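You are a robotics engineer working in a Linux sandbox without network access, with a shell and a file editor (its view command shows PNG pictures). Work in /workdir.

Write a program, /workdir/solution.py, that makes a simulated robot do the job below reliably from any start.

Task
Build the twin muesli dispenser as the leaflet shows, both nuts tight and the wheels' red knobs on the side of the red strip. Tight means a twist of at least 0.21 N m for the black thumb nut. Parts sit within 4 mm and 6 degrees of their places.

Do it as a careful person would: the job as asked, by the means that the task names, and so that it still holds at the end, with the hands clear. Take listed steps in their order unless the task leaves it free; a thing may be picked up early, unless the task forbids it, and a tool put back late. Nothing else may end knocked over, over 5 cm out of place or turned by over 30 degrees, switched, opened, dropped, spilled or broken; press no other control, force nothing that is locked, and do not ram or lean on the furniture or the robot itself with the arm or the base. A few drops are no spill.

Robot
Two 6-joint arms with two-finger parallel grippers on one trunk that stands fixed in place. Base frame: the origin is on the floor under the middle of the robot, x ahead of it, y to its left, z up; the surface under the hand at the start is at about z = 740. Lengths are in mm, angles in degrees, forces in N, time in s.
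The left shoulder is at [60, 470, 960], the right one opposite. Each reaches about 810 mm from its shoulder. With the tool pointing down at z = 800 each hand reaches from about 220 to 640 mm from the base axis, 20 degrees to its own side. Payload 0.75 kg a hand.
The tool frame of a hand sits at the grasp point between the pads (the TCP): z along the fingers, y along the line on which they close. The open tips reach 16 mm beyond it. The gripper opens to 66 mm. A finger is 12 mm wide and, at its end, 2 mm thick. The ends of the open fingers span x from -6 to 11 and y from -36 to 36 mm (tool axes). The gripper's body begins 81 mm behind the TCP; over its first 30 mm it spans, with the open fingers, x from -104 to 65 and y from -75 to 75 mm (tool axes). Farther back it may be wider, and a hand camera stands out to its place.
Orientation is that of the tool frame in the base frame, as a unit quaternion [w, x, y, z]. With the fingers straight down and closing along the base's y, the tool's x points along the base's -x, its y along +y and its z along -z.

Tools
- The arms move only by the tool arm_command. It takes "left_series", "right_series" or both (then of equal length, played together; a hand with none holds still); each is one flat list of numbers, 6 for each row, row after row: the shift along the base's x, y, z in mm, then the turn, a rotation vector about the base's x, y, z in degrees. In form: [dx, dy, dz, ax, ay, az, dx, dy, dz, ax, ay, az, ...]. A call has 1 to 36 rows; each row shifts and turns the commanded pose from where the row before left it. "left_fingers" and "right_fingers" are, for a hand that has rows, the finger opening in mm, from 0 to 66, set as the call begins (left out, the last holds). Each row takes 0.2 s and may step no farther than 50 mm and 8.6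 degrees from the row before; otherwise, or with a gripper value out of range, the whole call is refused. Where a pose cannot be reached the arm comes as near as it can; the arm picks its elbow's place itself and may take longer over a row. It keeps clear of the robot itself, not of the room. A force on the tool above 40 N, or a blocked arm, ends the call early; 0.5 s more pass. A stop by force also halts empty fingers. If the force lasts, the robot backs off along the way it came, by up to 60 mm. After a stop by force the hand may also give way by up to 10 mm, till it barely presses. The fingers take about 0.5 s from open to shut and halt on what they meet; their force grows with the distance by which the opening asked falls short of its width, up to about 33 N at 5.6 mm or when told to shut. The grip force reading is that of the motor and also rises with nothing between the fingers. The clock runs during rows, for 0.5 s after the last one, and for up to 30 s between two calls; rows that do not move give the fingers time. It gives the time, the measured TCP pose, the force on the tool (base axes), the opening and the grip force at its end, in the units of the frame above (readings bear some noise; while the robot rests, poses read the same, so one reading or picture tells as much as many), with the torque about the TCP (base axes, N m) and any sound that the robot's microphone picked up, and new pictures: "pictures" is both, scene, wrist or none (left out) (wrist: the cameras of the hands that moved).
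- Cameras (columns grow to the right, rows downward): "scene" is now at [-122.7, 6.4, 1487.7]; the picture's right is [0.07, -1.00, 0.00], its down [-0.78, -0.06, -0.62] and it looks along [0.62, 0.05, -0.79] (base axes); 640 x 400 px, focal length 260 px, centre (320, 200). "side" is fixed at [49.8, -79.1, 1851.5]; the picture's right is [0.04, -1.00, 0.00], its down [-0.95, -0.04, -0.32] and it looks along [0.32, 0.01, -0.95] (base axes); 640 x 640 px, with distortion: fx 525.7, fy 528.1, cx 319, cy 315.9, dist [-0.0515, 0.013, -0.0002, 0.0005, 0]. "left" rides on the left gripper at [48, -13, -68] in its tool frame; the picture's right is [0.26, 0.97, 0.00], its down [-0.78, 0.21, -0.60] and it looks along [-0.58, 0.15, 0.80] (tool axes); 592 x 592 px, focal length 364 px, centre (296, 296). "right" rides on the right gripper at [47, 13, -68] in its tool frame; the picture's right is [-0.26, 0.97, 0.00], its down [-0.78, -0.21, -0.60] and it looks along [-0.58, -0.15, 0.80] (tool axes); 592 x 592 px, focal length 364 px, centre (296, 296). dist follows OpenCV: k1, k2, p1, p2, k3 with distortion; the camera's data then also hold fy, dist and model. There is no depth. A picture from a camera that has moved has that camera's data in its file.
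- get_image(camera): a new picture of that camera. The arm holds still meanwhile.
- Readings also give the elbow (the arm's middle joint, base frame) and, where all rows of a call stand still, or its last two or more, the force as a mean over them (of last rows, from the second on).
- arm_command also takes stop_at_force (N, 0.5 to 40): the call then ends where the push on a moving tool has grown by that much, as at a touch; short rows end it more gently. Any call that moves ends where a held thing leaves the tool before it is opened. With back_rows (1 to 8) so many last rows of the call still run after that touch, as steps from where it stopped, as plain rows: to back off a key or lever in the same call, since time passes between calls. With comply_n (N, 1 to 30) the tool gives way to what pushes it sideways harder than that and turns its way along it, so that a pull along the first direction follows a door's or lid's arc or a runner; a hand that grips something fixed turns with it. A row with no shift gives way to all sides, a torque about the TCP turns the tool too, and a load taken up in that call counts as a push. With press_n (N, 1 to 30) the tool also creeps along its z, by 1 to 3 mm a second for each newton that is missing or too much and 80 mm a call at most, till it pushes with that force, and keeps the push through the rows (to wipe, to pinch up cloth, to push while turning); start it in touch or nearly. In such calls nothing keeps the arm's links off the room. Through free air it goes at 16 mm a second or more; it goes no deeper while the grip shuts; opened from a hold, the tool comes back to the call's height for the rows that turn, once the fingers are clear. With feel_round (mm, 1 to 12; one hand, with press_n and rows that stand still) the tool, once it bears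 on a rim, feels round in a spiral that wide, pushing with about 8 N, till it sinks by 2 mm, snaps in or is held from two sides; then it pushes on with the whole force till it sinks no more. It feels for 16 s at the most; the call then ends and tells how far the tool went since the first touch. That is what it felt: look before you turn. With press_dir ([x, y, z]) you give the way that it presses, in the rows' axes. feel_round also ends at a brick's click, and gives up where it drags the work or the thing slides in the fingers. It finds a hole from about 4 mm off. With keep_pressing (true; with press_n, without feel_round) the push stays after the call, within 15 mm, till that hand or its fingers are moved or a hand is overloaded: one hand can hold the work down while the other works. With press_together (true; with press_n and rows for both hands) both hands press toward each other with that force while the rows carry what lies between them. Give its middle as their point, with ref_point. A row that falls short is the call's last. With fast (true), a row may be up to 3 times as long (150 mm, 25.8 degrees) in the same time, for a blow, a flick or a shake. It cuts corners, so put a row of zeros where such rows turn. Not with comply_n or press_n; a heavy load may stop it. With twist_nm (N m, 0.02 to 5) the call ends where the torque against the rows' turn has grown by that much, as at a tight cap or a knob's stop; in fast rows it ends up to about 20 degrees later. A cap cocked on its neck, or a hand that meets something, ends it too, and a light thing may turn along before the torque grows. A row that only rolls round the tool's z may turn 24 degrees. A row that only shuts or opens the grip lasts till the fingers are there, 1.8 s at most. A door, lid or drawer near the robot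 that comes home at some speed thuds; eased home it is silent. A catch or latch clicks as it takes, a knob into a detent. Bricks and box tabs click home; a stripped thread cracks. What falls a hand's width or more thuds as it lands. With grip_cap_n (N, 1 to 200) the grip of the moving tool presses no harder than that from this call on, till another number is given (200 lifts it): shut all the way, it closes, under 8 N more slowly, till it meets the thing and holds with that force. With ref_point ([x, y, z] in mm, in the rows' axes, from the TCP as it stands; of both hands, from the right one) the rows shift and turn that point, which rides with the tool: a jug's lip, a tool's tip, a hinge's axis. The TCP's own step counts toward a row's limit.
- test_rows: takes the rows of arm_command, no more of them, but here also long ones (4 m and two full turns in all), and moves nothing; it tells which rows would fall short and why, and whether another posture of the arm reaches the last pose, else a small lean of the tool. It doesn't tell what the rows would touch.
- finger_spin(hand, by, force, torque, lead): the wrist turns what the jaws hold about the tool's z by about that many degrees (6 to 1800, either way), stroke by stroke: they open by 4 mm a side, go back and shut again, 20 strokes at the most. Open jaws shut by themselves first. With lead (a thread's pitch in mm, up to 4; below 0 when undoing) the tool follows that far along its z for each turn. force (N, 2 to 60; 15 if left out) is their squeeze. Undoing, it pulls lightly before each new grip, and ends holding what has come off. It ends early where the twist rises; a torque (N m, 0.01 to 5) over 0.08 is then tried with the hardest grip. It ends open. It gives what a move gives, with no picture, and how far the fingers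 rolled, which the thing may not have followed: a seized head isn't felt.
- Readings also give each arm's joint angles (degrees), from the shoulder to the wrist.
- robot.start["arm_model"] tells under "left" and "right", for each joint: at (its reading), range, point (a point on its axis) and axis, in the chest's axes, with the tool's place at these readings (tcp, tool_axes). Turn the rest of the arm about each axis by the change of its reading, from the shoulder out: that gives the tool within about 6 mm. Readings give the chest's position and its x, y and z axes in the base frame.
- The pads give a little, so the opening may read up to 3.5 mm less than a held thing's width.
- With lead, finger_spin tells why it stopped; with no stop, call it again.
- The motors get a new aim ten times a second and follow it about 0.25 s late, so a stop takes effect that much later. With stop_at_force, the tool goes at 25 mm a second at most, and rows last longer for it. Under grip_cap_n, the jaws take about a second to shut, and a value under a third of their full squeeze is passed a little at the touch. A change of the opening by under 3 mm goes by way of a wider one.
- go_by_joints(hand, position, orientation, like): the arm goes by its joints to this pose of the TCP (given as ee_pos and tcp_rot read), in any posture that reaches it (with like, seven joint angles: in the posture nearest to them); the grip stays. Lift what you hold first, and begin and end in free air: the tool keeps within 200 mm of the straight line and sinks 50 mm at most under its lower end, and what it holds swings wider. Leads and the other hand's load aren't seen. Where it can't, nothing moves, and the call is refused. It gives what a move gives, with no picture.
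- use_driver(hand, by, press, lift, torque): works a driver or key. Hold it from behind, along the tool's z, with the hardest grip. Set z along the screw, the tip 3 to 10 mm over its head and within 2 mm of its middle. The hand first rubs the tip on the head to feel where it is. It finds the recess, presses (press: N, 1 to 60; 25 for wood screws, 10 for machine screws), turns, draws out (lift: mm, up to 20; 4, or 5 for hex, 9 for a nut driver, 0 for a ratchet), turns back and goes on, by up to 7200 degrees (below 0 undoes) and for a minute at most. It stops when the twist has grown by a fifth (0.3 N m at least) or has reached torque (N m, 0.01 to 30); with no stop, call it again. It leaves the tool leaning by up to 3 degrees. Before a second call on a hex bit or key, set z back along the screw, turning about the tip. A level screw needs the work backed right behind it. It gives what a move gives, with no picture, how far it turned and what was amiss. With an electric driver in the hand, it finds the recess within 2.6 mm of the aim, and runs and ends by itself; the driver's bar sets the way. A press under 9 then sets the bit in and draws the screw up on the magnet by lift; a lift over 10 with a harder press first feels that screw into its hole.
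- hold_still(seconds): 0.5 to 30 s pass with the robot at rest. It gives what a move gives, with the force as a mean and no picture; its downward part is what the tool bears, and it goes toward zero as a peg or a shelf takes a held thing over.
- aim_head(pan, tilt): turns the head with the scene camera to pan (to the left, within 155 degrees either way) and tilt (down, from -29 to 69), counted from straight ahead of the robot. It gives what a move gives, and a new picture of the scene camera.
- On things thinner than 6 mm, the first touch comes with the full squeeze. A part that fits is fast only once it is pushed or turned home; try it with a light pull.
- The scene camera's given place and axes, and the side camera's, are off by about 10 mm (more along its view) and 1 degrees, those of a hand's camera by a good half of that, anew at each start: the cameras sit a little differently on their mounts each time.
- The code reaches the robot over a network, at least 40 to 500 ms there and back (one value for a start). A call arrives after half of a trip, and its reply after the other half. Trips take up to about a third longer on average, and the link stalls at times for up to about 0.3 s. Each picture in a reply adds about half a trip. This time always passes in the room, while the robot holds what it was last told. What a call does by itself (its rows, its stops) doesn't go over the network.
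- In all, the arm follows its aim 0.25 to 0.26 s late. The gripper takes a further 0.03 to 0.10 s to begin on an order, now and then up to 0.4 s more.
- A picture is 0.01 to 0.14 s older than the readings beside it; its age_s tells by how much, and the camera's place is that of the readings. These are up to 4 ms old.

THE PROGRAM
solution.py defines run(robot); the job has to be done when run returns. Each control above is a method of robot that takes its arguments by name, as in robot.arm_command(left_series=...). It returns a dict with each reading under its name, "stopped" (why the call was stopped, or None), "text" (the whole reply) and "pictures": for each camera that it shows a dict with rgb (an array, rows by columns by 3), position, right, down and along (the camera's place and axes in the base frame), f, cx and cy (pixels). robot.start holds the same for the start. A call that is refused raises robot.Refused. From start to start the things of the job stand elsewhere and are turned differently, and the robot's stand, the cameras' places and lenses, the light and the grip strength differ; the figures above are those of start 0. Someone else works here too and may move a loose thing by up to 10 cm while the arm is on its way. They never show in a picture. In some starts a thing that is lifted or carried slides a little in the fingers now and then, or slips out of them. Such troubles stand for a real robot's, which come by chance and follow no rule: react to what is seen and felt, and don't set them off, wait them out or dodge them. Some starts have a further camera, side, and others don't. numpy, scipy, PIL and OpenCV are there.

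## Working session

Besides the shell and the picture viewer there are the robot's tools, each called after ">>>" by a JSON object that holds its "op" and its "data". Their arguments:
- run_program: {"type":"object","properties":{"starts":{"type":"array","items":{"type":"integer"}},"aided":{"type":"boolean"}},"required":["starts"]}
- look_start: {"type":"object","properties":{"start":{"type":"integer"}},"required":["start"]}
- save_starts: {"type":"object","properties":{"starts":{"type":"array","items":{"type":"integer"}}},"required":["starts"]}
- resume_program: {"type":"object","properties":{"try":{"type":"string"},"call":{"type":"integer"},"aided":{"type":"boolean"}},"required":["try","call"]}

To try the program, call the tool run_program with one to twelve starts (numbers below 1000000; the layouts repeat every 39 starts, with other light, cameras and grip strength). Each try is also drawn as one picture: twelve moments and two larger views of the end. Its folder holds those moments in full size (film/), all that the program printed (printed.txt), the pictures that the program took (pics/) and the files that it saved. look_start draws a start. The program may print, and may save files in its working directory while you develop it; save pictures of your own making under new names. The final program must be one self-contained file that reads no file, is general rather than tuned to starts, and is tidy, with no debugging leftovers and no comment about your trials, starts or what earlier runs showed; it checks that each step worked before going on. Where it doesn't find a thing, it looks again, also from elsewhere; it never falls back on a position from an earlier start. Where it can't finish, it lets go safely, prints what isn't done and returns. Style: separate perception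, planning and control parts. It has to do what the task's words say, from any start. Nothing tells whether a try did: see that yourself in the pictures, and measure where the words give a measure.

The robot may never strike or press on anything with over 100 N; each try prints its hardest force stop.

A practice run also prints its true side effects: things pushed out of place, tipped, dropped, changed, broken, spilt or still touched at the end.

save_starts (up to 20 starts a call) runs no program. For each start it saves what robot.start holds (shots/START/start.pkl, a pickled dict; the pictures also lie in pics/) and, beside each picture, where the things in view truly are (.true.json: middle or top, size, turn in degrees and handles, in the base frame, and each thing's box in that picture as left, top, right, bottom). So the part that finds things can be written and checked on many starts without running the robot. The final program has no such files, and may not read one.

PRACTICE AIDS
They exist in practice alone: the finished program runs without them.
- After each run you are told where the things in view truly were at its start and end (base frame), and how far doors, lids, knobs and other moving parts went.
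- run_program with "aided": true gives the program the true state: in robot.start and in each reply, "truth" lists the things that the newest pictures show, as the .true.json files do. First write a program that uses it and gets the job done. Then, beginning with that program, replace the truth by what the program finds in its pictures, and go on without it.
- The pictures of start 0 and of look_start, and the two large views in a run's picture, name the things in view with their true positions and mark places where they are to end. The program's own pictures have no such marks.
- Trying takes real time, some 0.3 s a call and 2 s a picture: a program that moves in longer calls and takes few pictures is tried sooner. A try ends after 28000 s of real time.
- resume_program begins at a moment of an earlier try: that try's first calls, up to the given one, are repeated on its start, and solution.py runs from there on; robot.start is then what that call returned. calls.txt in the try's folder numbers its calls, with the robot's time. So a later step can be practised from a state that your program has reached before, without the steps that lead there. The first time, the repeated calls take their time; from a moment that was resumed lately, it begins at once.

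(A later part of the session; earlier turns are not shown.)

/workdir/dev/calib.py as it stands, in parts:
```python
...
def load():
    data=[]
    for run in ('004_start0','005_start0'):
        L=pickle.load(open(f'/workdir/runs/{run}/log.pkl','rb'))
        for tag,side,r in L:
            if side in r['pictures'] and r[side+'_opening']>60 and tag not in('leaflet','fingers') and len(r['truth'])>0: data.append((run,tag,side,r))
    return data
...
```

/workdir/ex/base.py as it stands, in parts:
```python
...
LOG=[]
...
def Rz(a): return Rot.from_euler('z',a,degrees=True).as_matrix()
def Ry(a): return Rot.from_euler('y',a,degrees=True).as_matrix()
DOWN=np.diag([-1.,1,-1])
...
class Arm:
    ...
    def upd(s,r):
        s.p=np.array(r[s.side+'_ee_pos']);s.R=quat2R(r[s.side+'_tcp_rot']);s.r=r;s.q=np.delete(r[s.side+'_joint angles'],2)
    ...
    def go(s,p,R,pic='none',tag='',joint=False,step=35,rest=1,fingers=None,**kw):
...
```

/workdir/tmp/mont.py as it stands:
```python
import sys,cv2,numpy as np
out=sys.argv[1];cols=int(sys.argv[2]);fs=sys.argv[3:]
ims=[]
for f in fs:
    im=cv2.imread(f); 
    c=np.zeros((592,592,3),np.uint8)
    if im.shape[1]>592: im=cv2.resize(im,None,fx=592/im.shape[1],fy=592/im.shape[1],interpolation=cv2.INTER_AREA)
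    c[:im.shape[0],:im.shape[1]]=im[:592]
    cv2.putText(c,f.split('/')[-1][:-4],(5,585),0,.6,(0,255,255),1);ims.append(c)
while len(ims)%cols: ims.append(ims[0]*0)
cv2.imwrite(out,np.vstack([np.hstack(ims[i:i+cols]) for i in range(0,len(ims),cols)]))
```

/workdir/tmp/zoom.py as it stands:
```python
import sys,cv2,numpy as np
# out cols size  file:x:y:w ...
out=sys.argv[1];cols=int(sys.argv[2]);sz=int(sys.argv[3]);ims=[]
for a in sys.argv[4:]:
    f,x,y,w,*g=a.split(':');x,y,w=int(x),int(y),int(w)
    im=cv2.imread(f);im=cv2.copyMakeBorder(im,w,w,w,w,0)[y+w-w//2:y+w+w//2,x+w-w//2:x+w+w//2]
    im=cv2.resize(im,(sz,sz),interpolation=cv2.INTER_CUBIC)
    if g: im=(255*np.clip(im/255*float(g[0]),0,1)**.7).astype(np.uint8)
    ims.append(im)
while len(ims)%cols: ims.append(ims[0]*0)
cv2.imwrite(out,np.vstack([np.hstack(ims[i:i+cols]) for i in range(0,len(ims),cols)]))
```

View /workdir/tmp/a.png

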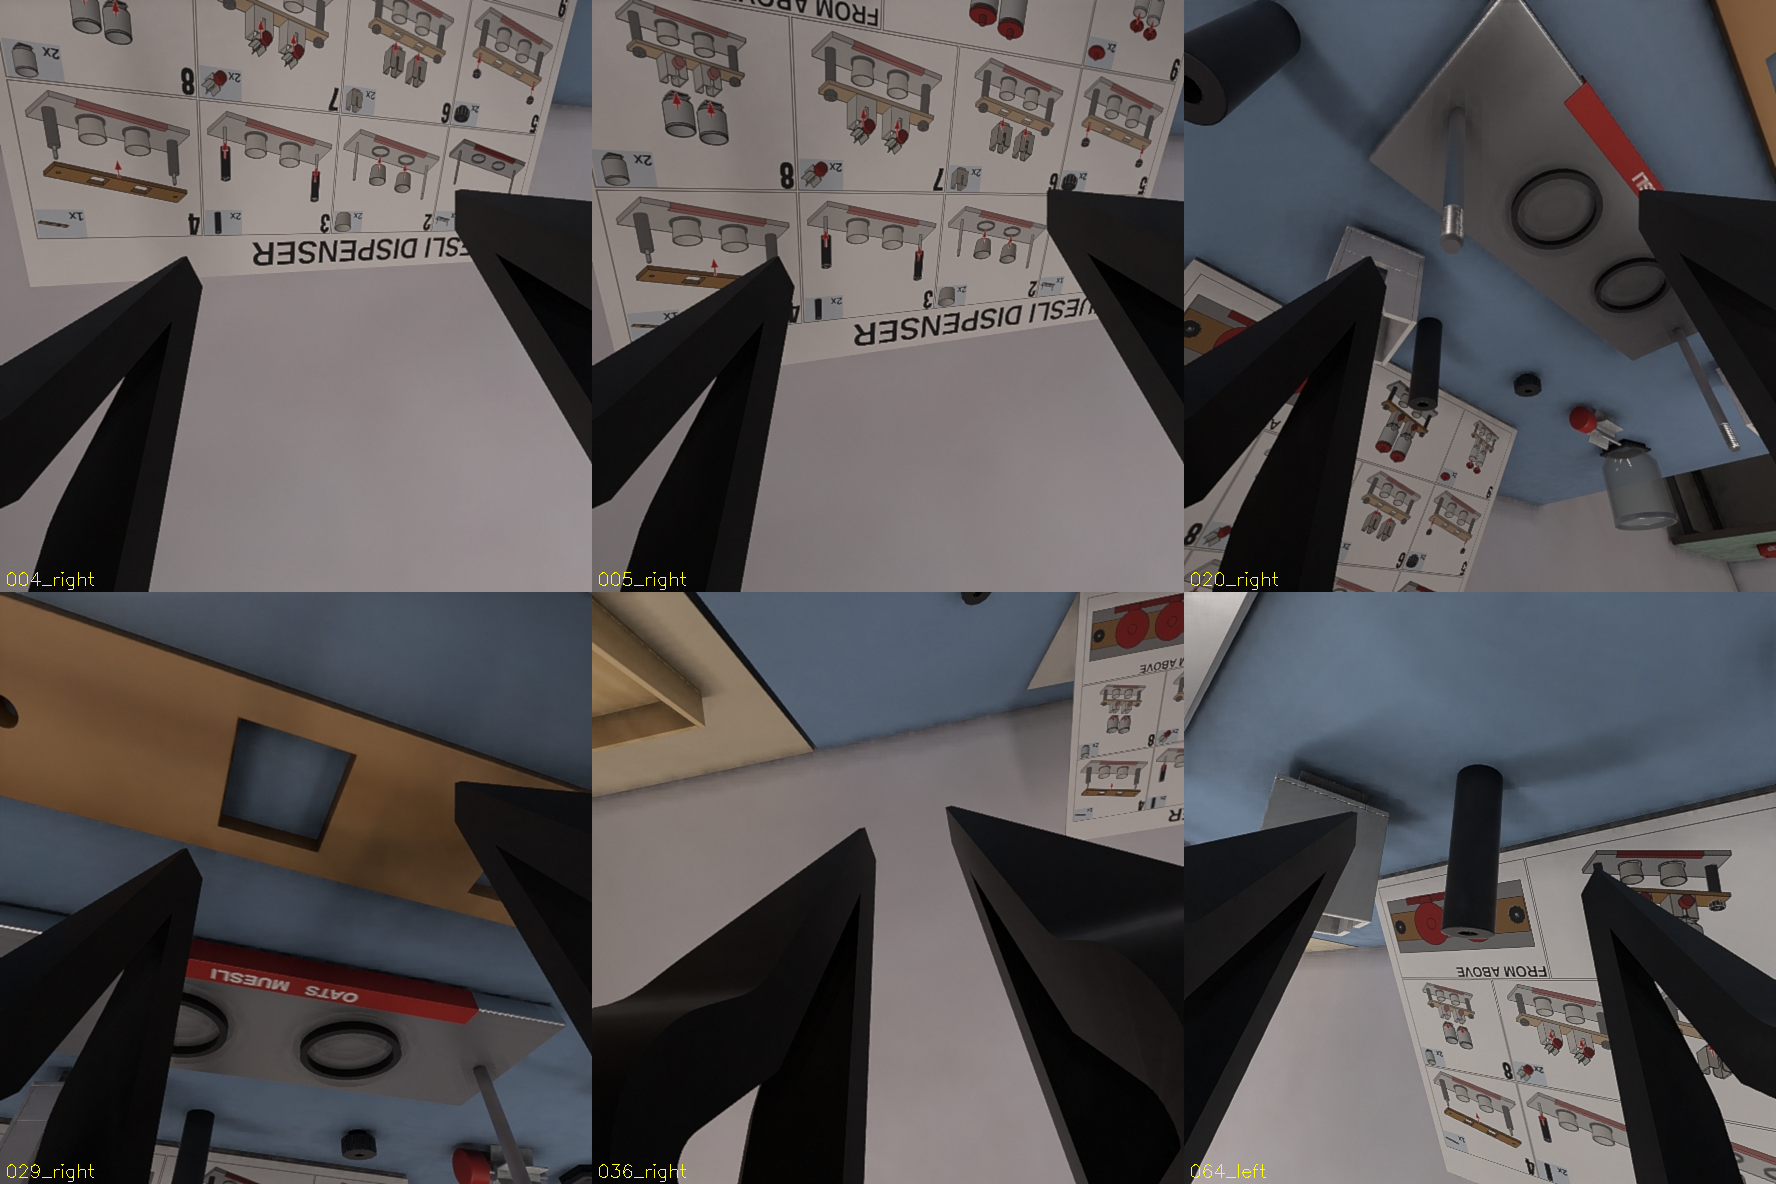

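```bash
cd /workdir && cat > ex/e4.py <<'EOF'
def run(robot):
    L=Arm(robot,'left');R=Arm(robot,'right')
    R.go((400,-150,950),DOWN,joint=True,tag='r')
    Rl=Rz(-90)@Ry(-45)@DOWN
    L.go((400,60,1000),Rl,joint=True,tag='l')
    for op in (66,10):
        for yaw in ((-45,0,45,90,135,180) if op==66 else (180,90,0)):
            R.go((400,-150,950),Rz(yaw-0.01)@DOWN,joint=True,tag='yaw',fingers=op)
            r=robot.get_image(camera='left'); r['right']=R.r
            LOG.append(('photo','left',r))
    L.go((300,400,1050),DOWN,joint=True,tag='l')
    # go_by_joints
    def q(R_): 
        x=Rot.from_matrix(R_).as_quat(); return [x[3],x[0],x[1],x[2]]
    R.go((380,-190,950),DOWN,joint=True,tag='r',fingers=0)
    for p in ((380,-190,950),(380,-190,930),(382,-190,930),(380,-190,900)):
        t=R.r['time']
        r=robot.go_by_joints(hand='right',position=list(p),orientation=q(DOWN));R.upd(r);R.cp=np.array(p,float)
        print('gbj',p,r['time']-t,R.p-p,r['text'][:60] if p[2]<950 else r['text'])
    P=np.array([230,-470.,800])
    R.go((230,-470,950),DOWN,joint=True,tag='r')
    R.go((230,-470,790),DOWN,tag='r')
    def call(tag,rows,**kw):
        t=R.r['time'];r=robot.arm_command(right_series=sum(rows,[]),**kw);R.upd(r)
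        print('>>',tag,round(r['time']-t,1),R.p,r['right_wrist_force'],r['stopped'],'|',[l for l in r['text'].split('\n') if not l.startswith(('left_','right_','chest','head','time'))]);LOG.append((tag,'right',r))
    Z=[0]*6
    call('press',[Z]*10,press_n=5)
    call('press',[Z]*10,press_n=5)
    call('still',[Z]*2)
    for k in range(6): call('up5',[[0,0,5,0,0,0]])
    call('up',[[0,0,20,0,0,0]])
    call('stopf',[[0,0,-10,0,0,0]]*8,stop_at_force=5)
    call('still',[Z]*2)
    for k in range(4): call('up5',[[0,0,5,0,0,0]])
    call('feel',[Z]*3,press_n=6,feel_round=4)
    call('still',[Z]*2)
    for k in range(4): call('up5',[[0,0,5,0,0,0]])
    call('up',[[0,0,40,0,0,0]])
    call('comply',[[0,0,-10,0,0,0]]*2,comply_n=3)
    pickle.dump(LOG,open('log.pkl','wb'))
EOF
cat ex/base.py ex/e4.py > solution.py; export OMP_NUM_THREADS=1; python - <<'EOF'
import pickle,json,numpy as np
for s in range(29):
    d=pickle.load(open(f'/workdir/shots/{s}/start.pkl','rb'))
    t=json.load(open(f'/workdir/shots/{s}/pics/000_scene.true.json'))['things']
    b=[x for x in t if x['name']=='dispenser base'][0]
    c=np.array(b['centre'][:2]);a=np.radians(b['yaw']);u=np.array([np.cos(a),np.sin(a)])
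    D=lambda p:min(np.hypot(*(p-[60,470])),np.hypot(*(p-[60,-470])))
    print(s,d['chest position'],b['foot_top_z'][0],c,b['yaw'],'centre',round(D(c)),'cups',[round(D(c+k*u)) for k in(-50,50)],'rods',[round(D(c+k*u)) for k in(-135,135)])
print(d.keys());print(d['arm_model']['right'])
EOF
```

```text
0 [0.0, 0.0, 960.0] 740.0 [411. -42.] -87.0 centre 554 cups [579, 518] rods [510, 463]
1 [-0.0, 0.1, 959.9] 740.0 [468. -55.] -90.0 centre 582 cups [619, 547] rods [564, 495]
2 [0.1, 0.0, 959.9] 740.0 [419. -29.] -91.0 centre 569 cups [575, 530] rods [513, 470]
3 [-0.0, 0.1, 960.0] 740.0 [464. -55.] -92.0 centre 579 cups [617, 543] rods [565, 488]
4 [-0.1, -0.1, 960.1] 740.0 [436.  26.] -89.0 centre 582 cups [544, 584] rods [485, 523]
5 [-0.0, 0.2, 960.0] 740.0 [497.  57.] -91.0 centre 601 cups [569, 636] rods [520, 585]
6 [-0.0, -0.2, 960.1] 740.0 [474.  55.] -83.0 centre 586 cups [548, 626] rods [487, 582]
7 [0.1, 0.1, 960.1] 740.0 [466. -33.] -84.0 centre 596 cups [605, 565] rods [538, 518]
8 [0.1, 0.1, 960.0] 740.0 [486. -59.] -91.0 centre 592 cups [628, 558] rods [582, 506]
9 [-0.2, -0.1, 959.9] 740.0 [482.  30.] -90.0 centre 610 cups [575, 617] rods [521, 558]
10 [-0.0, -0.2, 960.0] 740.0 [519. -77.] 120.0 centre 604 cups [597, 615] rods [594, 582]
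11 [0.2, -0.1, 960.1] 740.0 [563.  50.] 92.0 centre 655 cups [690, 623] rods [637, 574]
12 [0.0, 0.1, 960.0] 740.0 [479.  47.] -90.0 centre 595 cups [561, 627] rods [508, 567]
13 [0.1, -0.2, 960.1] 740.0 [462. -53.] 93.0 centre 579 cups [546, 614] rods [497, 554]
14 [0.0, -0.0, 960.1] 740.0 [523. -15.] 88.0 centre 649 cups [614, 637] rods [559, 584]
15 [-0.1, 0.1, 960.0] 740.0 [481.  36.] -89.0 centre 605 cups [569, 621] rods [514, 563]
16 [-0.1, -0.1, 959.9] 740.0 [459. -32.] -90.0 centre 592 cups [603, 557] rods [542, 501]
17 [0.0, -0.0, 960.0] 740.0 [475.  30.] -93.0 centre 605 cups [571, 610] rods [521, 548]
18 [0.1, 0.1, 960.0] 740.0 [509. 138.] -88.0 centre 558 cups [529, 591] rods [486, 651]
19 [-0.1, -0.1, 960.1] 740.0 [469. -33.] -89.0 centre 599 cups [610, 564] rods [548, 510]
20 [-0.1, -0.1, 960.0] 740.0 [470.  25.] -90.0 centre 605 cups [569, 605] rods [514, 546]
21 [-0.1, -0.1, 960.2] 740.0 [376. 105.] -97.0 centre 483 cups [451, 518] rods [405, 533]
22 [-0.1, -0.0, 959.9] 740.0 [417. -35.] -88.0 centre 563 cups [577, 526] rods [511, 470]
23 [0.3, 0.0, 960.2] 740.0 [421. -72.] -83.0 centre 537 cups [571, 506] rods [534, 461]
24 [0.2, -0.1, 960.0] 740.0 [469.  55.] 62.0 centre 583 cups [600, 570] rods [533, 557]
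25 [0.0, 0.2, 959.9] 740.0 [477. 114.] -94.0 centre 548 cups [520, 579] rods [480, 607]
26 [0.1, 0.2, 960.1] 740.0 [466.  56.] -87.0 centre 580 cups [543, 618] rods [487, 569]
27 [0.1, 0.1, 959.9] 740.0 [483.  21.] -89.0 centre 617 cups [581, 612] rods [525, 555]
28 [-0.0, -0.1, 960.1] 740.0 [432.  -7.] -90.0 centre 594 cups [566, 556] rods [505, 496]
dict_keys(['stopped', 'text', 'time', 'left_ee_pos', 'left_tcp_rot', 'left_wrist_force', 'left_ft_torque', 'left_opening', 'left_finger_force', 'left_joint angles', 'left_elbow', 'right_ee_pos', 'right_tcp_rot', 'right_wrist_force', 'right_ft_torque', 'right_opening', 'right_finger_force', 'right_joint angles', 'right_elbow', 'chest position', 'chest axes', 'head pan, tilt', 'pictures', 'arm_model'])
{'at': [60.49, 16.27, 0.0, 63.37, 0.09, 101.27, 60.21], 'range': [[-175.0, 175.0], [-104.0, 70.0], [0.0, 0.0], [2.0, 178.0], [-175.0, 175.0], [-105.0, 126.0], [-175.0, 175.0]], 'point': [[60.0, -470.0, -48.1], [60.0, -470.0, 0.0], [60.0, -470.0, 0.0], [129.6, -347.1, 271.3], [226.5, -175.9, 307.3], [274.9, -90.3, 325.3], [274.0, -91.7, 220.5]], 'axis': [[0.0, 0.0, 1.0], [-0.8702, 0.4926, 0.0], [0.0, 0.0, 0.0], [-0.8702, 0.4926, 0.0], [0.4846, 0.856, 0.1799], [-0.8704, 0.4924, 0.0016], [-0.0091, -0.013, -0.9999]], 'slides': [False, False, False, False, False, False, False], 'tcp': [273.2, -92.9, 125.6], 'tool_axes': [[-1.0, -0.0042, 0.0084], [-0.0043, 0.9999, -0.0129], [-0.0084, -0.013, -0.9999]]}
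```

>>> {"op": "run_program", "data": {"starts": [0], "aided": true}}

```text
start 0: the program ran to its end; ended at 97 s after 52 calls; force stops 0; side effects: none; picture: runs/007_start0/film.png
truly, at the start (base frame, mm): dispenser base middle [411.0, -42.0, 801.0], turned -87.0 degrees; wooden yoke middle [271.0, -24.0, 745.0], turned -89.0 degrees; portion cup middle [283.0, 258.0, 761.0], turned -58.0 degrees; black pillar middle [576.0, -55.0, 780.0], turned 95.0 degrees; wheel chamber middle [370.0, 222.0, 777.0], turned -176.0 degrees; paddle wheel middle [560.0, 228.0, 758.0], turned 3.0 degrees; clear hopper middle [583.0, 366.0, 794.0], turned 18.0 degrees; hopper lid middle [302.0, 436.0, 756.0], turned -79.0 degrees; portion cup middle [305.0, -274.0, 761.0], turned -65.0 degrees; black pillar middle [461.0, -259.0, 780.0], turned 14.0 degrees; wheel chamber middle [541.0, -140.0, 777.0], turned -73.0 degrees; paddle wheel middle [333.0, -361.0, 758.0], turned -107.0 degrees; clear hopper middle [362.0, -461.0, 794.0], turned -92.0 degrees; hopper lid middle [495.0, -345.0, 756.0], turned -170.0 degrees; black thumb nut middle [568.0, 86.0, 748.0], turned 131.0 degrees; black thumb nut middle [591.0, -353.0, 748.0], turned 163.0 degrees
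truly, at the end (base frame, mm): dispenser base middle [411.0, -42.0, 801.0], turned -87.0 degrees; wooden yoke middle [271.0, -24.0, 745.0], turned -89.0 degrees; portion cup middle [283.0, 258.0, 761.0], turned -58.0 degrees; black pillar middle [576.0, -55.0, 780.0], turned 95.0 degrees; wheel chamber middle [370.0, 222.0, 777.0], turned -176.0 degrees; paddle wheel middle [560.0, 228.0, 758.0], turned 3.0 degrees; clear hopper middle [583.0, 366.0, 794.0], turned 18.0 degrees; hopper lid middle [302.0, 436.0, 756.0], turned -79.0 degrees; portion cup middle [305.0, -274.0, 761.0], turned -65.0 degrees; black pillar middle [461.0, -259.0, 780.0], turned 14.0 degrees; wheel chamber middle [541.0, -140.0, 777.0], turned -73.0 degrees; paddle wheel middle [333.0, -361.0, 758.0], turned -107.0 degrees; clear hopper middle [362.0, -461.0, 794.0], turned -92.0 degrees; hopper lid middle [495.0, -345.0, 756.0], turned -170.0 degrees; black thumb nut middle [568.0, 86.0, 748.0], turned 131.0 degrees; black thumb nut middle [591.0, -353.0, 748.0], turned 163.0 degrees
ht joints allow a turn about the tool's z of: [40.0, -50.0]"]
>> up5 1.1 [ 223.4 -468.4  814.7] [-0.7, -0.4, -3.7] None | ["right joints allow a turn about the tool's z of: [50.0, -50.0]"]
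>> up5 1.2 [ 223.8 -468.4  820.1] [0.3, -1.1, -4.2] None | ["right joints allow a turn about the tool's z of: [50.0, -70.0]"]
>> up 1.2 [ 223.9 -468.5  838.1] [-0.3, -0.4, -4.0] None | ["right joints allow a turn about the tool's z of: [170.0, -170.0]"]
>> stopf 3.1 [ 230.2 -468.1  794.6] [1.1, 0.6, 2.7] None | ["right hand out of reach, approached as far as the arm can: row 6 (row 6: the arm would meet the robot's body; short by 10.0 mm and 0.0 degrees)", "right joints allow a turn about the tool's z of: [40.0, -10.0]"]
>> still 1.4 [ 229.9 -468.1  794.5] [0.7, 0.1, 2.8] None | ["right joints allow a turn about the tool's z of: [40.0, -10.0]"]
>> up5 1.1 [ 228.2 -468.2  796.2] [2.2, -0.1, -4.9] None | ["right joints allow a turn about the tool's z of: [40.0, -10.0]"]
>> up5 1.2 [ 225.9 -468.1  801.5] [1.4, 0.5, -3.6] None | ["right joints allow a turn about the tool's z of: [40.0, -40.0]"]
>> up5 1.2 [ 224.2 -468.2  806.5] [-0.4, 1.2, -4.0] None | ["right joints allow a turn about the tool's z of: [40.0, -40.0]"]
>> up5 1.2 [ 223.7 -468.4  811.1] [-0.5, 0.4, -4.5] None | ["right joints allow a turn about the tool's z of: [40.0, -50.0]"]
>> feel 12.9 [ 228.8 -467.6  789.3] [-0.1, 1.4, 2.2] None | ["right hand out of reach, approached as far as the arm can: row 3 (row 3: the arm would meet the robot's body; short by 0.0 mm and 0.0 degrees)", "right joints allow a turn about the tool's z of: [40.0, -10.0]"]
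>> still 1.3 [ 228.7 -467.6  789.2] [0.2, 0.0, 1.8] None | ["right joints allow a turn about the tool's z of: [40.0, -10.0]"]
>> up5 1.2 [ 226.8 -468.   791.6] [1.1, 0.3, -3.7] None | ["right joints allow a turn about the tool's z of: [40.0, -10.0]"]
>> up5 1.2 [ 225.5 -467.8  795.7] [1.2, 0.0, -5.0] None | ["right joints allow a turn about the tool's z of: [40.0, -10.0]"]
>> up5 1.1 [ 224.2 -467.7  800.9] [0.5, 0.6, -4.8] None | ["right joints allow a turn about the tool's z of: [40.0, -40.0]"]
>> up5 1.2 [ 222.8 -467.9  805.5] [-1.1, 0.3, -6.3] None | ["right joints allow a turn about the tool's z of: [40.0, -40.0]"]
>> up 1.3 [ 223.  -467.9  844.5] [-1.1, 0.6, -2.7] None | ["right joints allow a turn about the tool's z of: [170.0, -170.0]"]
>> comply 1.3 [ 227.8 -467.9  830.5] [0.7, -0.5, 2.4] None | ["right joints allow a turn about the tool's z of: [60.0, -80.0]"]
```

```bash
cd /workdir && cat runs/007_start0/printed.txt | cut -c1-420 | head -70; ls runs/007_start0/pics/*.png; python tmp/mont.py tmp/a.png 3 $(ls runs/007_start0/pics/*left.png | tail -9)
```

```text
r right t 2.5 cmd [ 400. -150.  950.] err [-3.5 -3.2 -1.1] [-0.5  0.3  0. ] F [-3.7, -3.9, 0.0] None dq [ 0.04 -0.43  0.94 -0.1   0.09 -0.06] open 66.0 0.0
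l left t 7.0 cmd [ 400.   60. 1000.] err [  0.4   0.5 -10.6] [ 0.7  2.4 -0.9] F [5.8, -4.6, -1.3] None dq [-0.53  1.91 -1.15  0.39  2.32  0.02] open 66.0 0.0
yaw right t 9.6 cmd [ 400. -150.  950.] err [-1.  -3.6 -1.4] [-0.9 -0.3  0.1] F [-4.6, -5.1, -1.5] None dq [ 0.14 -0.23  0.64 -0.8  -0.01  0.13] open 66.0 0.1
yaw right t 12.8 cmd [ 400. -150.  950.] err [-0.9 -0.4 -1.8] [-0.3 -0.2 -0.2] F [-1.7, -1.2, -0.9] None dq [ 0.24 -0.03  0.34 -0.3  -0.31  0.43] open 66.0 0.1
yaw right t 16.0 cmd [ 400. -150.  950.] err [-2.  -0.7 -2.2] [ 0.   0.3 -0.5] F [0.8, 2.1, 1.0] None dq [ 0.04 -0.03  0.44  0.2  -0.21  0.43] open 66.0 0.0
yaw right t 19.3 cmd [ 400. -150.  950.] err [-3.5 -0.8 -2. ] [0.2 1.1 0. ] F [-4.0, -2.9, -1.2] None dq [-0.16  0.07  0.34  0.9   0.39 -0.37] open 66.0 0.1
yaw right t 22.6 cmd [ 400. -150.  950.] err [-2.3 -1.6 -1.9] [-0.5  1.6 -0.3] F [-0.1, 0.0, 0.5] None dq [-0.26  0.57 -0.46  0.8   1.29 -0.17] open 66.0 0.0
yaw right t 25.8 cmd [ 400. -150.  950.] err [-1.1 -2.2 -1.5] [-1.   1.6 -0.3] F [0.0, -0.6, 1.2] None dq [-0.26  0.97 -1.16  0.4   1.99  0.03] open 66.0 0.0
yaw right t 28.3 cmd [ 400. -150.  950.] err [-1.  -2.2 -1.4] [-1.1  1.7  0. ] F [-5.2, -5.2, -1.7] None dq [-0.26  1.17 -1.56  0.2   2.39 -0.27] open 9.1 0.1
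yaw right t 32.7 cmd [ 400. -150.  950.] err [-2.4 -0.5 -7.9] [-0.4  1.9  0.3] F [3.9, 3.5, -0.6] None dq [-0.26  1.17 -0.26  0.9   0.69 -0.77] open 9.1 0.1
yaw right t 37.2 cmd [ 400. -150.  950.] err [-0.1 -1.9 -8.8] [-0.8  0.5  0.2] F [3.0, 2.3, -1.1] None dq [-0.06  0.87  0.34 -0.2  -0.21 -0.27] open 9.1 0.1
l left t 42.1 cmd [ 300.  400. 1050.] err [-0.1 -2.   5.6] [-1.1  0.1 -0.1] F [4.4, -1.6, 1.6] None dq [-0.46  0.07 -1.09  1.1   0.92 -0.66] open 66.0 0.0
r right t 43.8 cmd [ 380. -190.  950.] err [-2.   0.9 -7. ] [-0.9  0.6  0.2] F [6.5, 5.5, -0.6] None dq [ 0.41  0.98  0.01 -0.2   0.12  0.21] open 0.0 25.4
gbj (380, -190, 950) 1.1000000000000014 [-1.7  0.  -7.6] time: 44.9
left_ee_pos: [299.5, 398.2, 1055.3]
left_tcp_rot: [-0.002, 0.001, 1.0, -0.009]
left_wrist_force: [3.7, -0.7, 1.0]
left_ft_torque: [-0.05, -0.09, -0.03]
left_opening: 66.0
left_finger_force: 0.1
left_joint angles: [15.8, -20.7, 0.0, 111.9, 1.1, 88.6, 15.6]
left_elbow: [11.9, 481.4, 1261.9]
right_ee_pos: [378.3, -190.0, 942.4]
right_tcp_rot: [-0.008, -0.001, 1.0, -0.005]
right_wrist_force: [1.8, 1.3, 0.4]
right_ft_torque: [-0.05, -0.04, -0.03]
right_opening: 0.0
right_finger_force: 25.1
right_joint angles: [41.3, 16.3, 0.0, 91.0, 0.2, 73.8, 41.1]
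right_elbow: [165.5, -377.9, 1233.3]
chest position: [0.0, 0.0, 960.0]
chest axes: [[1.0, 0.0, 0.0], [0.0, 1.0, 0.0], [0.0, 0.0, 1.0]]
head pan, tilt: [4.3, 51.9]
gbj (380, -190, 930) 1.3000000000000043 [-1.2  0.  -1.2] time: 46.2
left_ee_pos: [299.4, 398.3, 1055.3]
left_tcp_rot:
gbj (382, -190, 930) 1.1999999999999957 [-3.6 -0.2 -3.4] time: 47.4
left_ee_pos: [299.4, 398.3, 1055.3]
left_tcp_rot:
gbj (380, -190, 900) 1.2000000000000028 [-1.3 -0.1 -1.3] time: 48.6
left_ee_pos: [299.2, 398.4, 1055.3]
left_tcp_rot:
r right t 51.8 cmd [ 230. -470.  950.] err [-0.9  1.8 -0.8] [0.1 0.2 0.1] F [4.3, 1.2, 0.5] None dq [0.6  0.08 0.1  0.1  0.13 0.5 ] open 0.0 24.6
r right t 53.8 cmd [ 230. -470.  790.] err [0.  0.9 5.2] [ 0.   0.  -0.1] F [2.2, -0.1, 2.0] None dq [ 0.3  -1.51 -0.33  0.    1.94  0.3 ] open 0.0 24.9
>> press 1.3 [ 229.8 -468.5  794.1] [0.8, -0.8, 3.5] None | ["right hand out of reach, approached as far as the arm can: row 2 (row 2: the arm would meet the robot's body; short by 0.0 mm and 0.0 degrees)", "right joints allow a turn about the tool's z of: [40.0, -10.0]"]
>> press 1.2 [ 229.6 -468.5  794. ] [0.9, -0.4, 3.1] None | ["right hand out of reach, approached as far as the arm can: row 1 (row 1: the arm would meet the robot's body; short by 0.0 mm and 0.0 degrees)", "right joints allow a turn about the tool's z of: [40.0, -10.0]"]
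>> still 1.4 [ 229.4 -468.5  793.9] [0.9, -0.7, 2.7] None | ["right joints allow a turn about the tool's z of: [40.0, -10.0]"]
>> up5 1.1 [ 227.3 -468.7  796.5] [2.9, -0.2, -4.3] None | ["right joints allow a turn about the tool's z of: [40.0, -10.0]"]
>> up5 1.2 [ 225.5 -468.6  800.6] [1.4, 0.2, -4.8] None | ["right joints allow a turn about the tool's z of: [40.0, -40.0]"]
>> up5 1.2 [ 224.  -468.4  805. ] [-1.1, -0.8, -5.3] None | ["right joints allow a turn about the tool's z of: [40.0, -40.0]"]
>> up5 1.2 [ 223.2 -468.4  809.4] [-0.5, -0.3, -6.2] None | ["right joints allow a turn about the tool's z of: [40.0, -50.0]"]
>> up5 1.1 [ 223.4 -468.4  814.7] [-0.7, -0.4, -3.7] None | ["right joints allow a turn about the tool's z of: [50.0, -50.0]"]
>> up5 1.2 [ 223.8 -468.4  820.1] [0.3, -1.1, -4.2] None | ["right joints allow a turn about the tool's z of: [50.0, -70.0]"]
>> up 1.2 [ 223.9 -468.5  838.1] [-0.3, -0.4, -4.0] None | ["right joints allow a turn about the tool's z of: [170.0, -170.0]"]
>> stopf 3.1 [ 230.2 -468.1  794.6] [1.1, 0.6, 2.7] None | ["right hand out of reach, approached as far as the arm can: row 6 (row 6: the arm would meet the robot's body; short by 10.0 mm and 0.0 degrees)", "right joints allow a turn about the tool's z of: [40.0, -10.0]"]
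>> still 1.4 [ 229.9 -468.1  794.5] [0.7, 0.1, 2.8] None | ["right joints allow a turn about the tool's z of: [40.0, -10.0]"]
>> up5 1.1 [ 228.2 -468.2  796.2] [2.2, -0.1, -4.9] None | ["right joints allow a turn about the tool's z of: [40.0, -10.0]"]
>> up5 1.2 [ 225.9 -468.1  801.5] [1.4, 0.5, -3.6] None | ["right joints allow a turn about the tool's z of: [40.0, -40.0]"]
>> up5 1.2 [ 224.2 -468.2  806.5] [-0.4, 1.2, -4.0] None | ["right joints allow a turn about the tool's z of: [40.0, -40.0]"]
>> up5 1.2 [ 223.7 -468.4  811.1] [-0.5, 0.4, -4.5] None | ["right joints allow a turn about the tool's z of: [40.0, -50.0]"]
>> feel 12.9 [ 228.8 -467.6  789.3] [-0.1, 1.4, 2.2] None | ["right hand out of reach, approached as far as the arm can: row 3 (row 3: the arm would meet the robot's body; short by 0.0 mm and 0.0 degrees)", "right joints allow a turn about the tool's z of: [40.0, -10.0]"]
>> still 1.3 [ 228.7 -467.6  789.2] [0.2, 0.0, 1.8] None | ["right joints allow a turn about the tool's z of: [40.0, -10.0]"]
>> up5 1.2 [ 226.8 -468.   791.6] [1.1, 0.3, -3.7] None | ["right joints allow a turn about the tool's z of: [40.0, -10.0]"]
>> up5 1.2 [ 225.5 -467.8  795.7] [1.2, 0.0, -5.0] None | ["right joints allow a turn about the tool's z of: [40.0, -10.0]"]
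>> up5 1.1 [ 224.2 -467.7  800.9] [0.5, 0.6, -4.8] None | ["right joints allow a turn about the tool's z of: [40.0, -40.0]"]
>> up5 1.2 [ 222.8 -467.9  805.5] [-1.1, 0.3, -6.3] None | ["right joints allow a turn about the tool's z of: [40.0, -40.0]"]
>> up 1.3 [ 223.  -467.9  844.5] [-1.1, 0.6, -2.7] None | ["right joints allow a turn about the tool's z of: [170.0, -170.0]"]
>> comply 1.3 [ 227.8 -467.9  830.5] [0.7, -0.5, 2.4] None | ["right joints allow a turn about the tool's z of: [60.0, -80.0]"]
runs/007_start0/pics/000_left.png
runs/007_start0/pics/000_right.png
runs/007_start0/pics/000_scene.png
runs/007_start0/pics/000_side.png
runs/007_start0/pics/005_left.png
runs/007_start0/pics/008_left.png
runs/007_start0/pics/010_left.png
runs/007_start0/pics/013_left.png
runs/007_start0/pics/015_left.png
runs/007_start0/pics/018_left.png
runs/007_start0/pics/020_left.png
runs/007_start0/pics/023_left.png
runs/007_start0/pics/025_left.png
```

View /workdir/tmp/a.png

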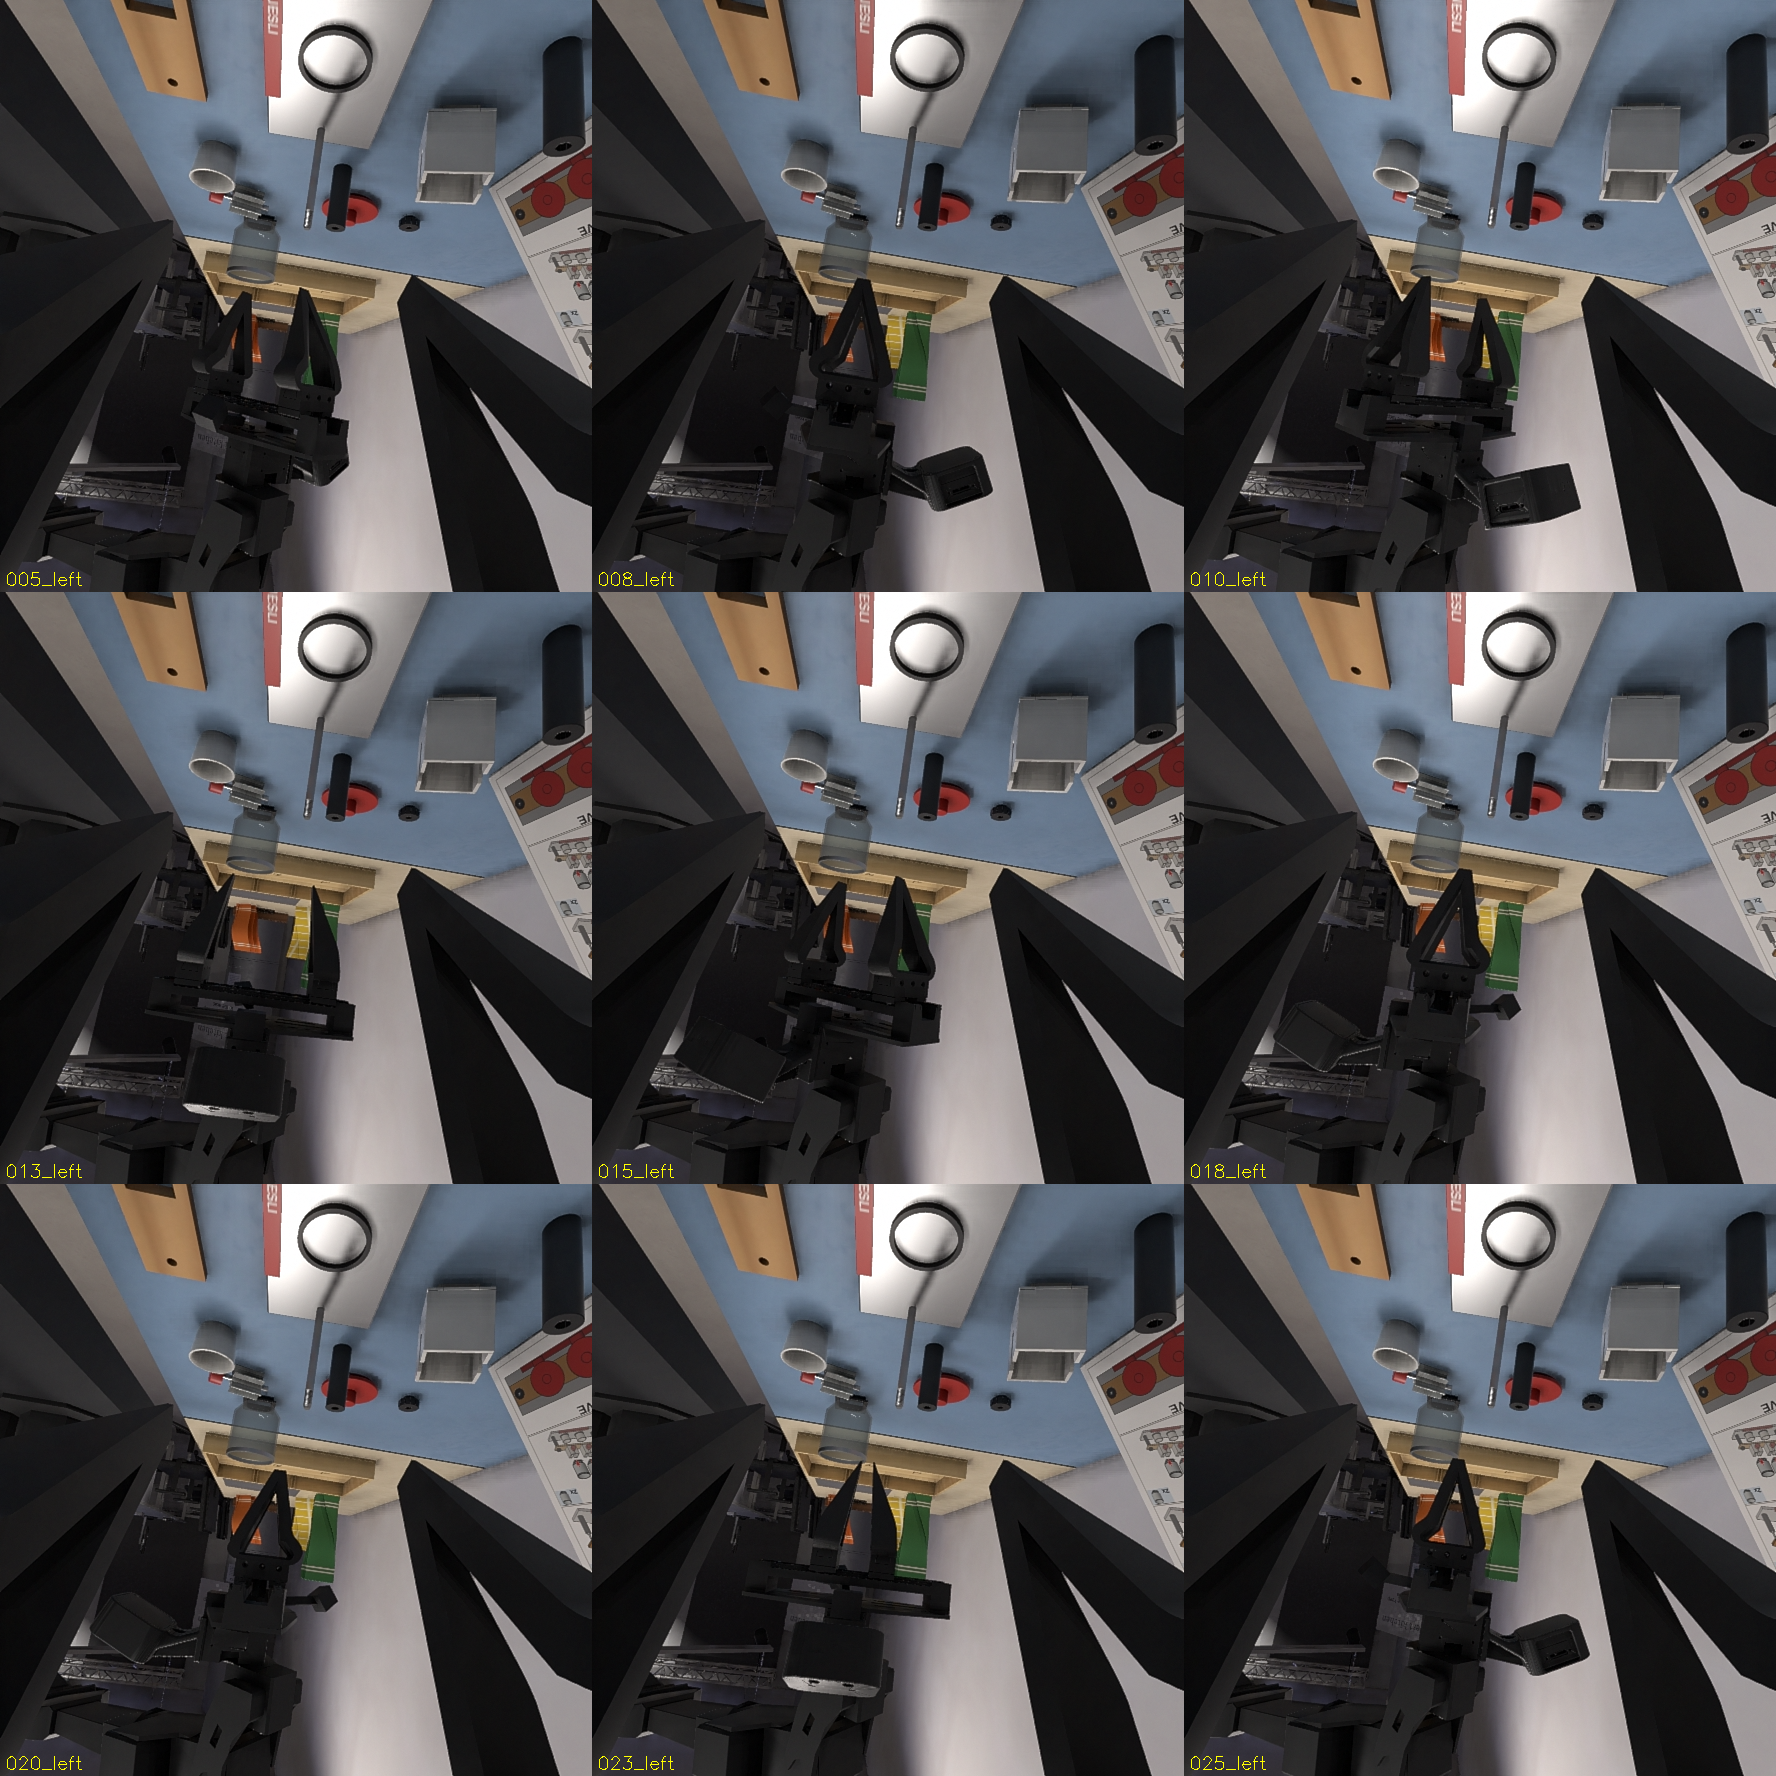

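```bash
cd /workdir && P=runs/007_start0/pics; python tmp/zoom.py tmp/a.png 2 900 $P/013_left.png:265:410:300:2.5 $P/023_left.png:265:410:300:2.5 $P/018_left.png:230:410:300:2.5 $P/025_left.png:290:410:300:2.5
```

```text
(no output)
```

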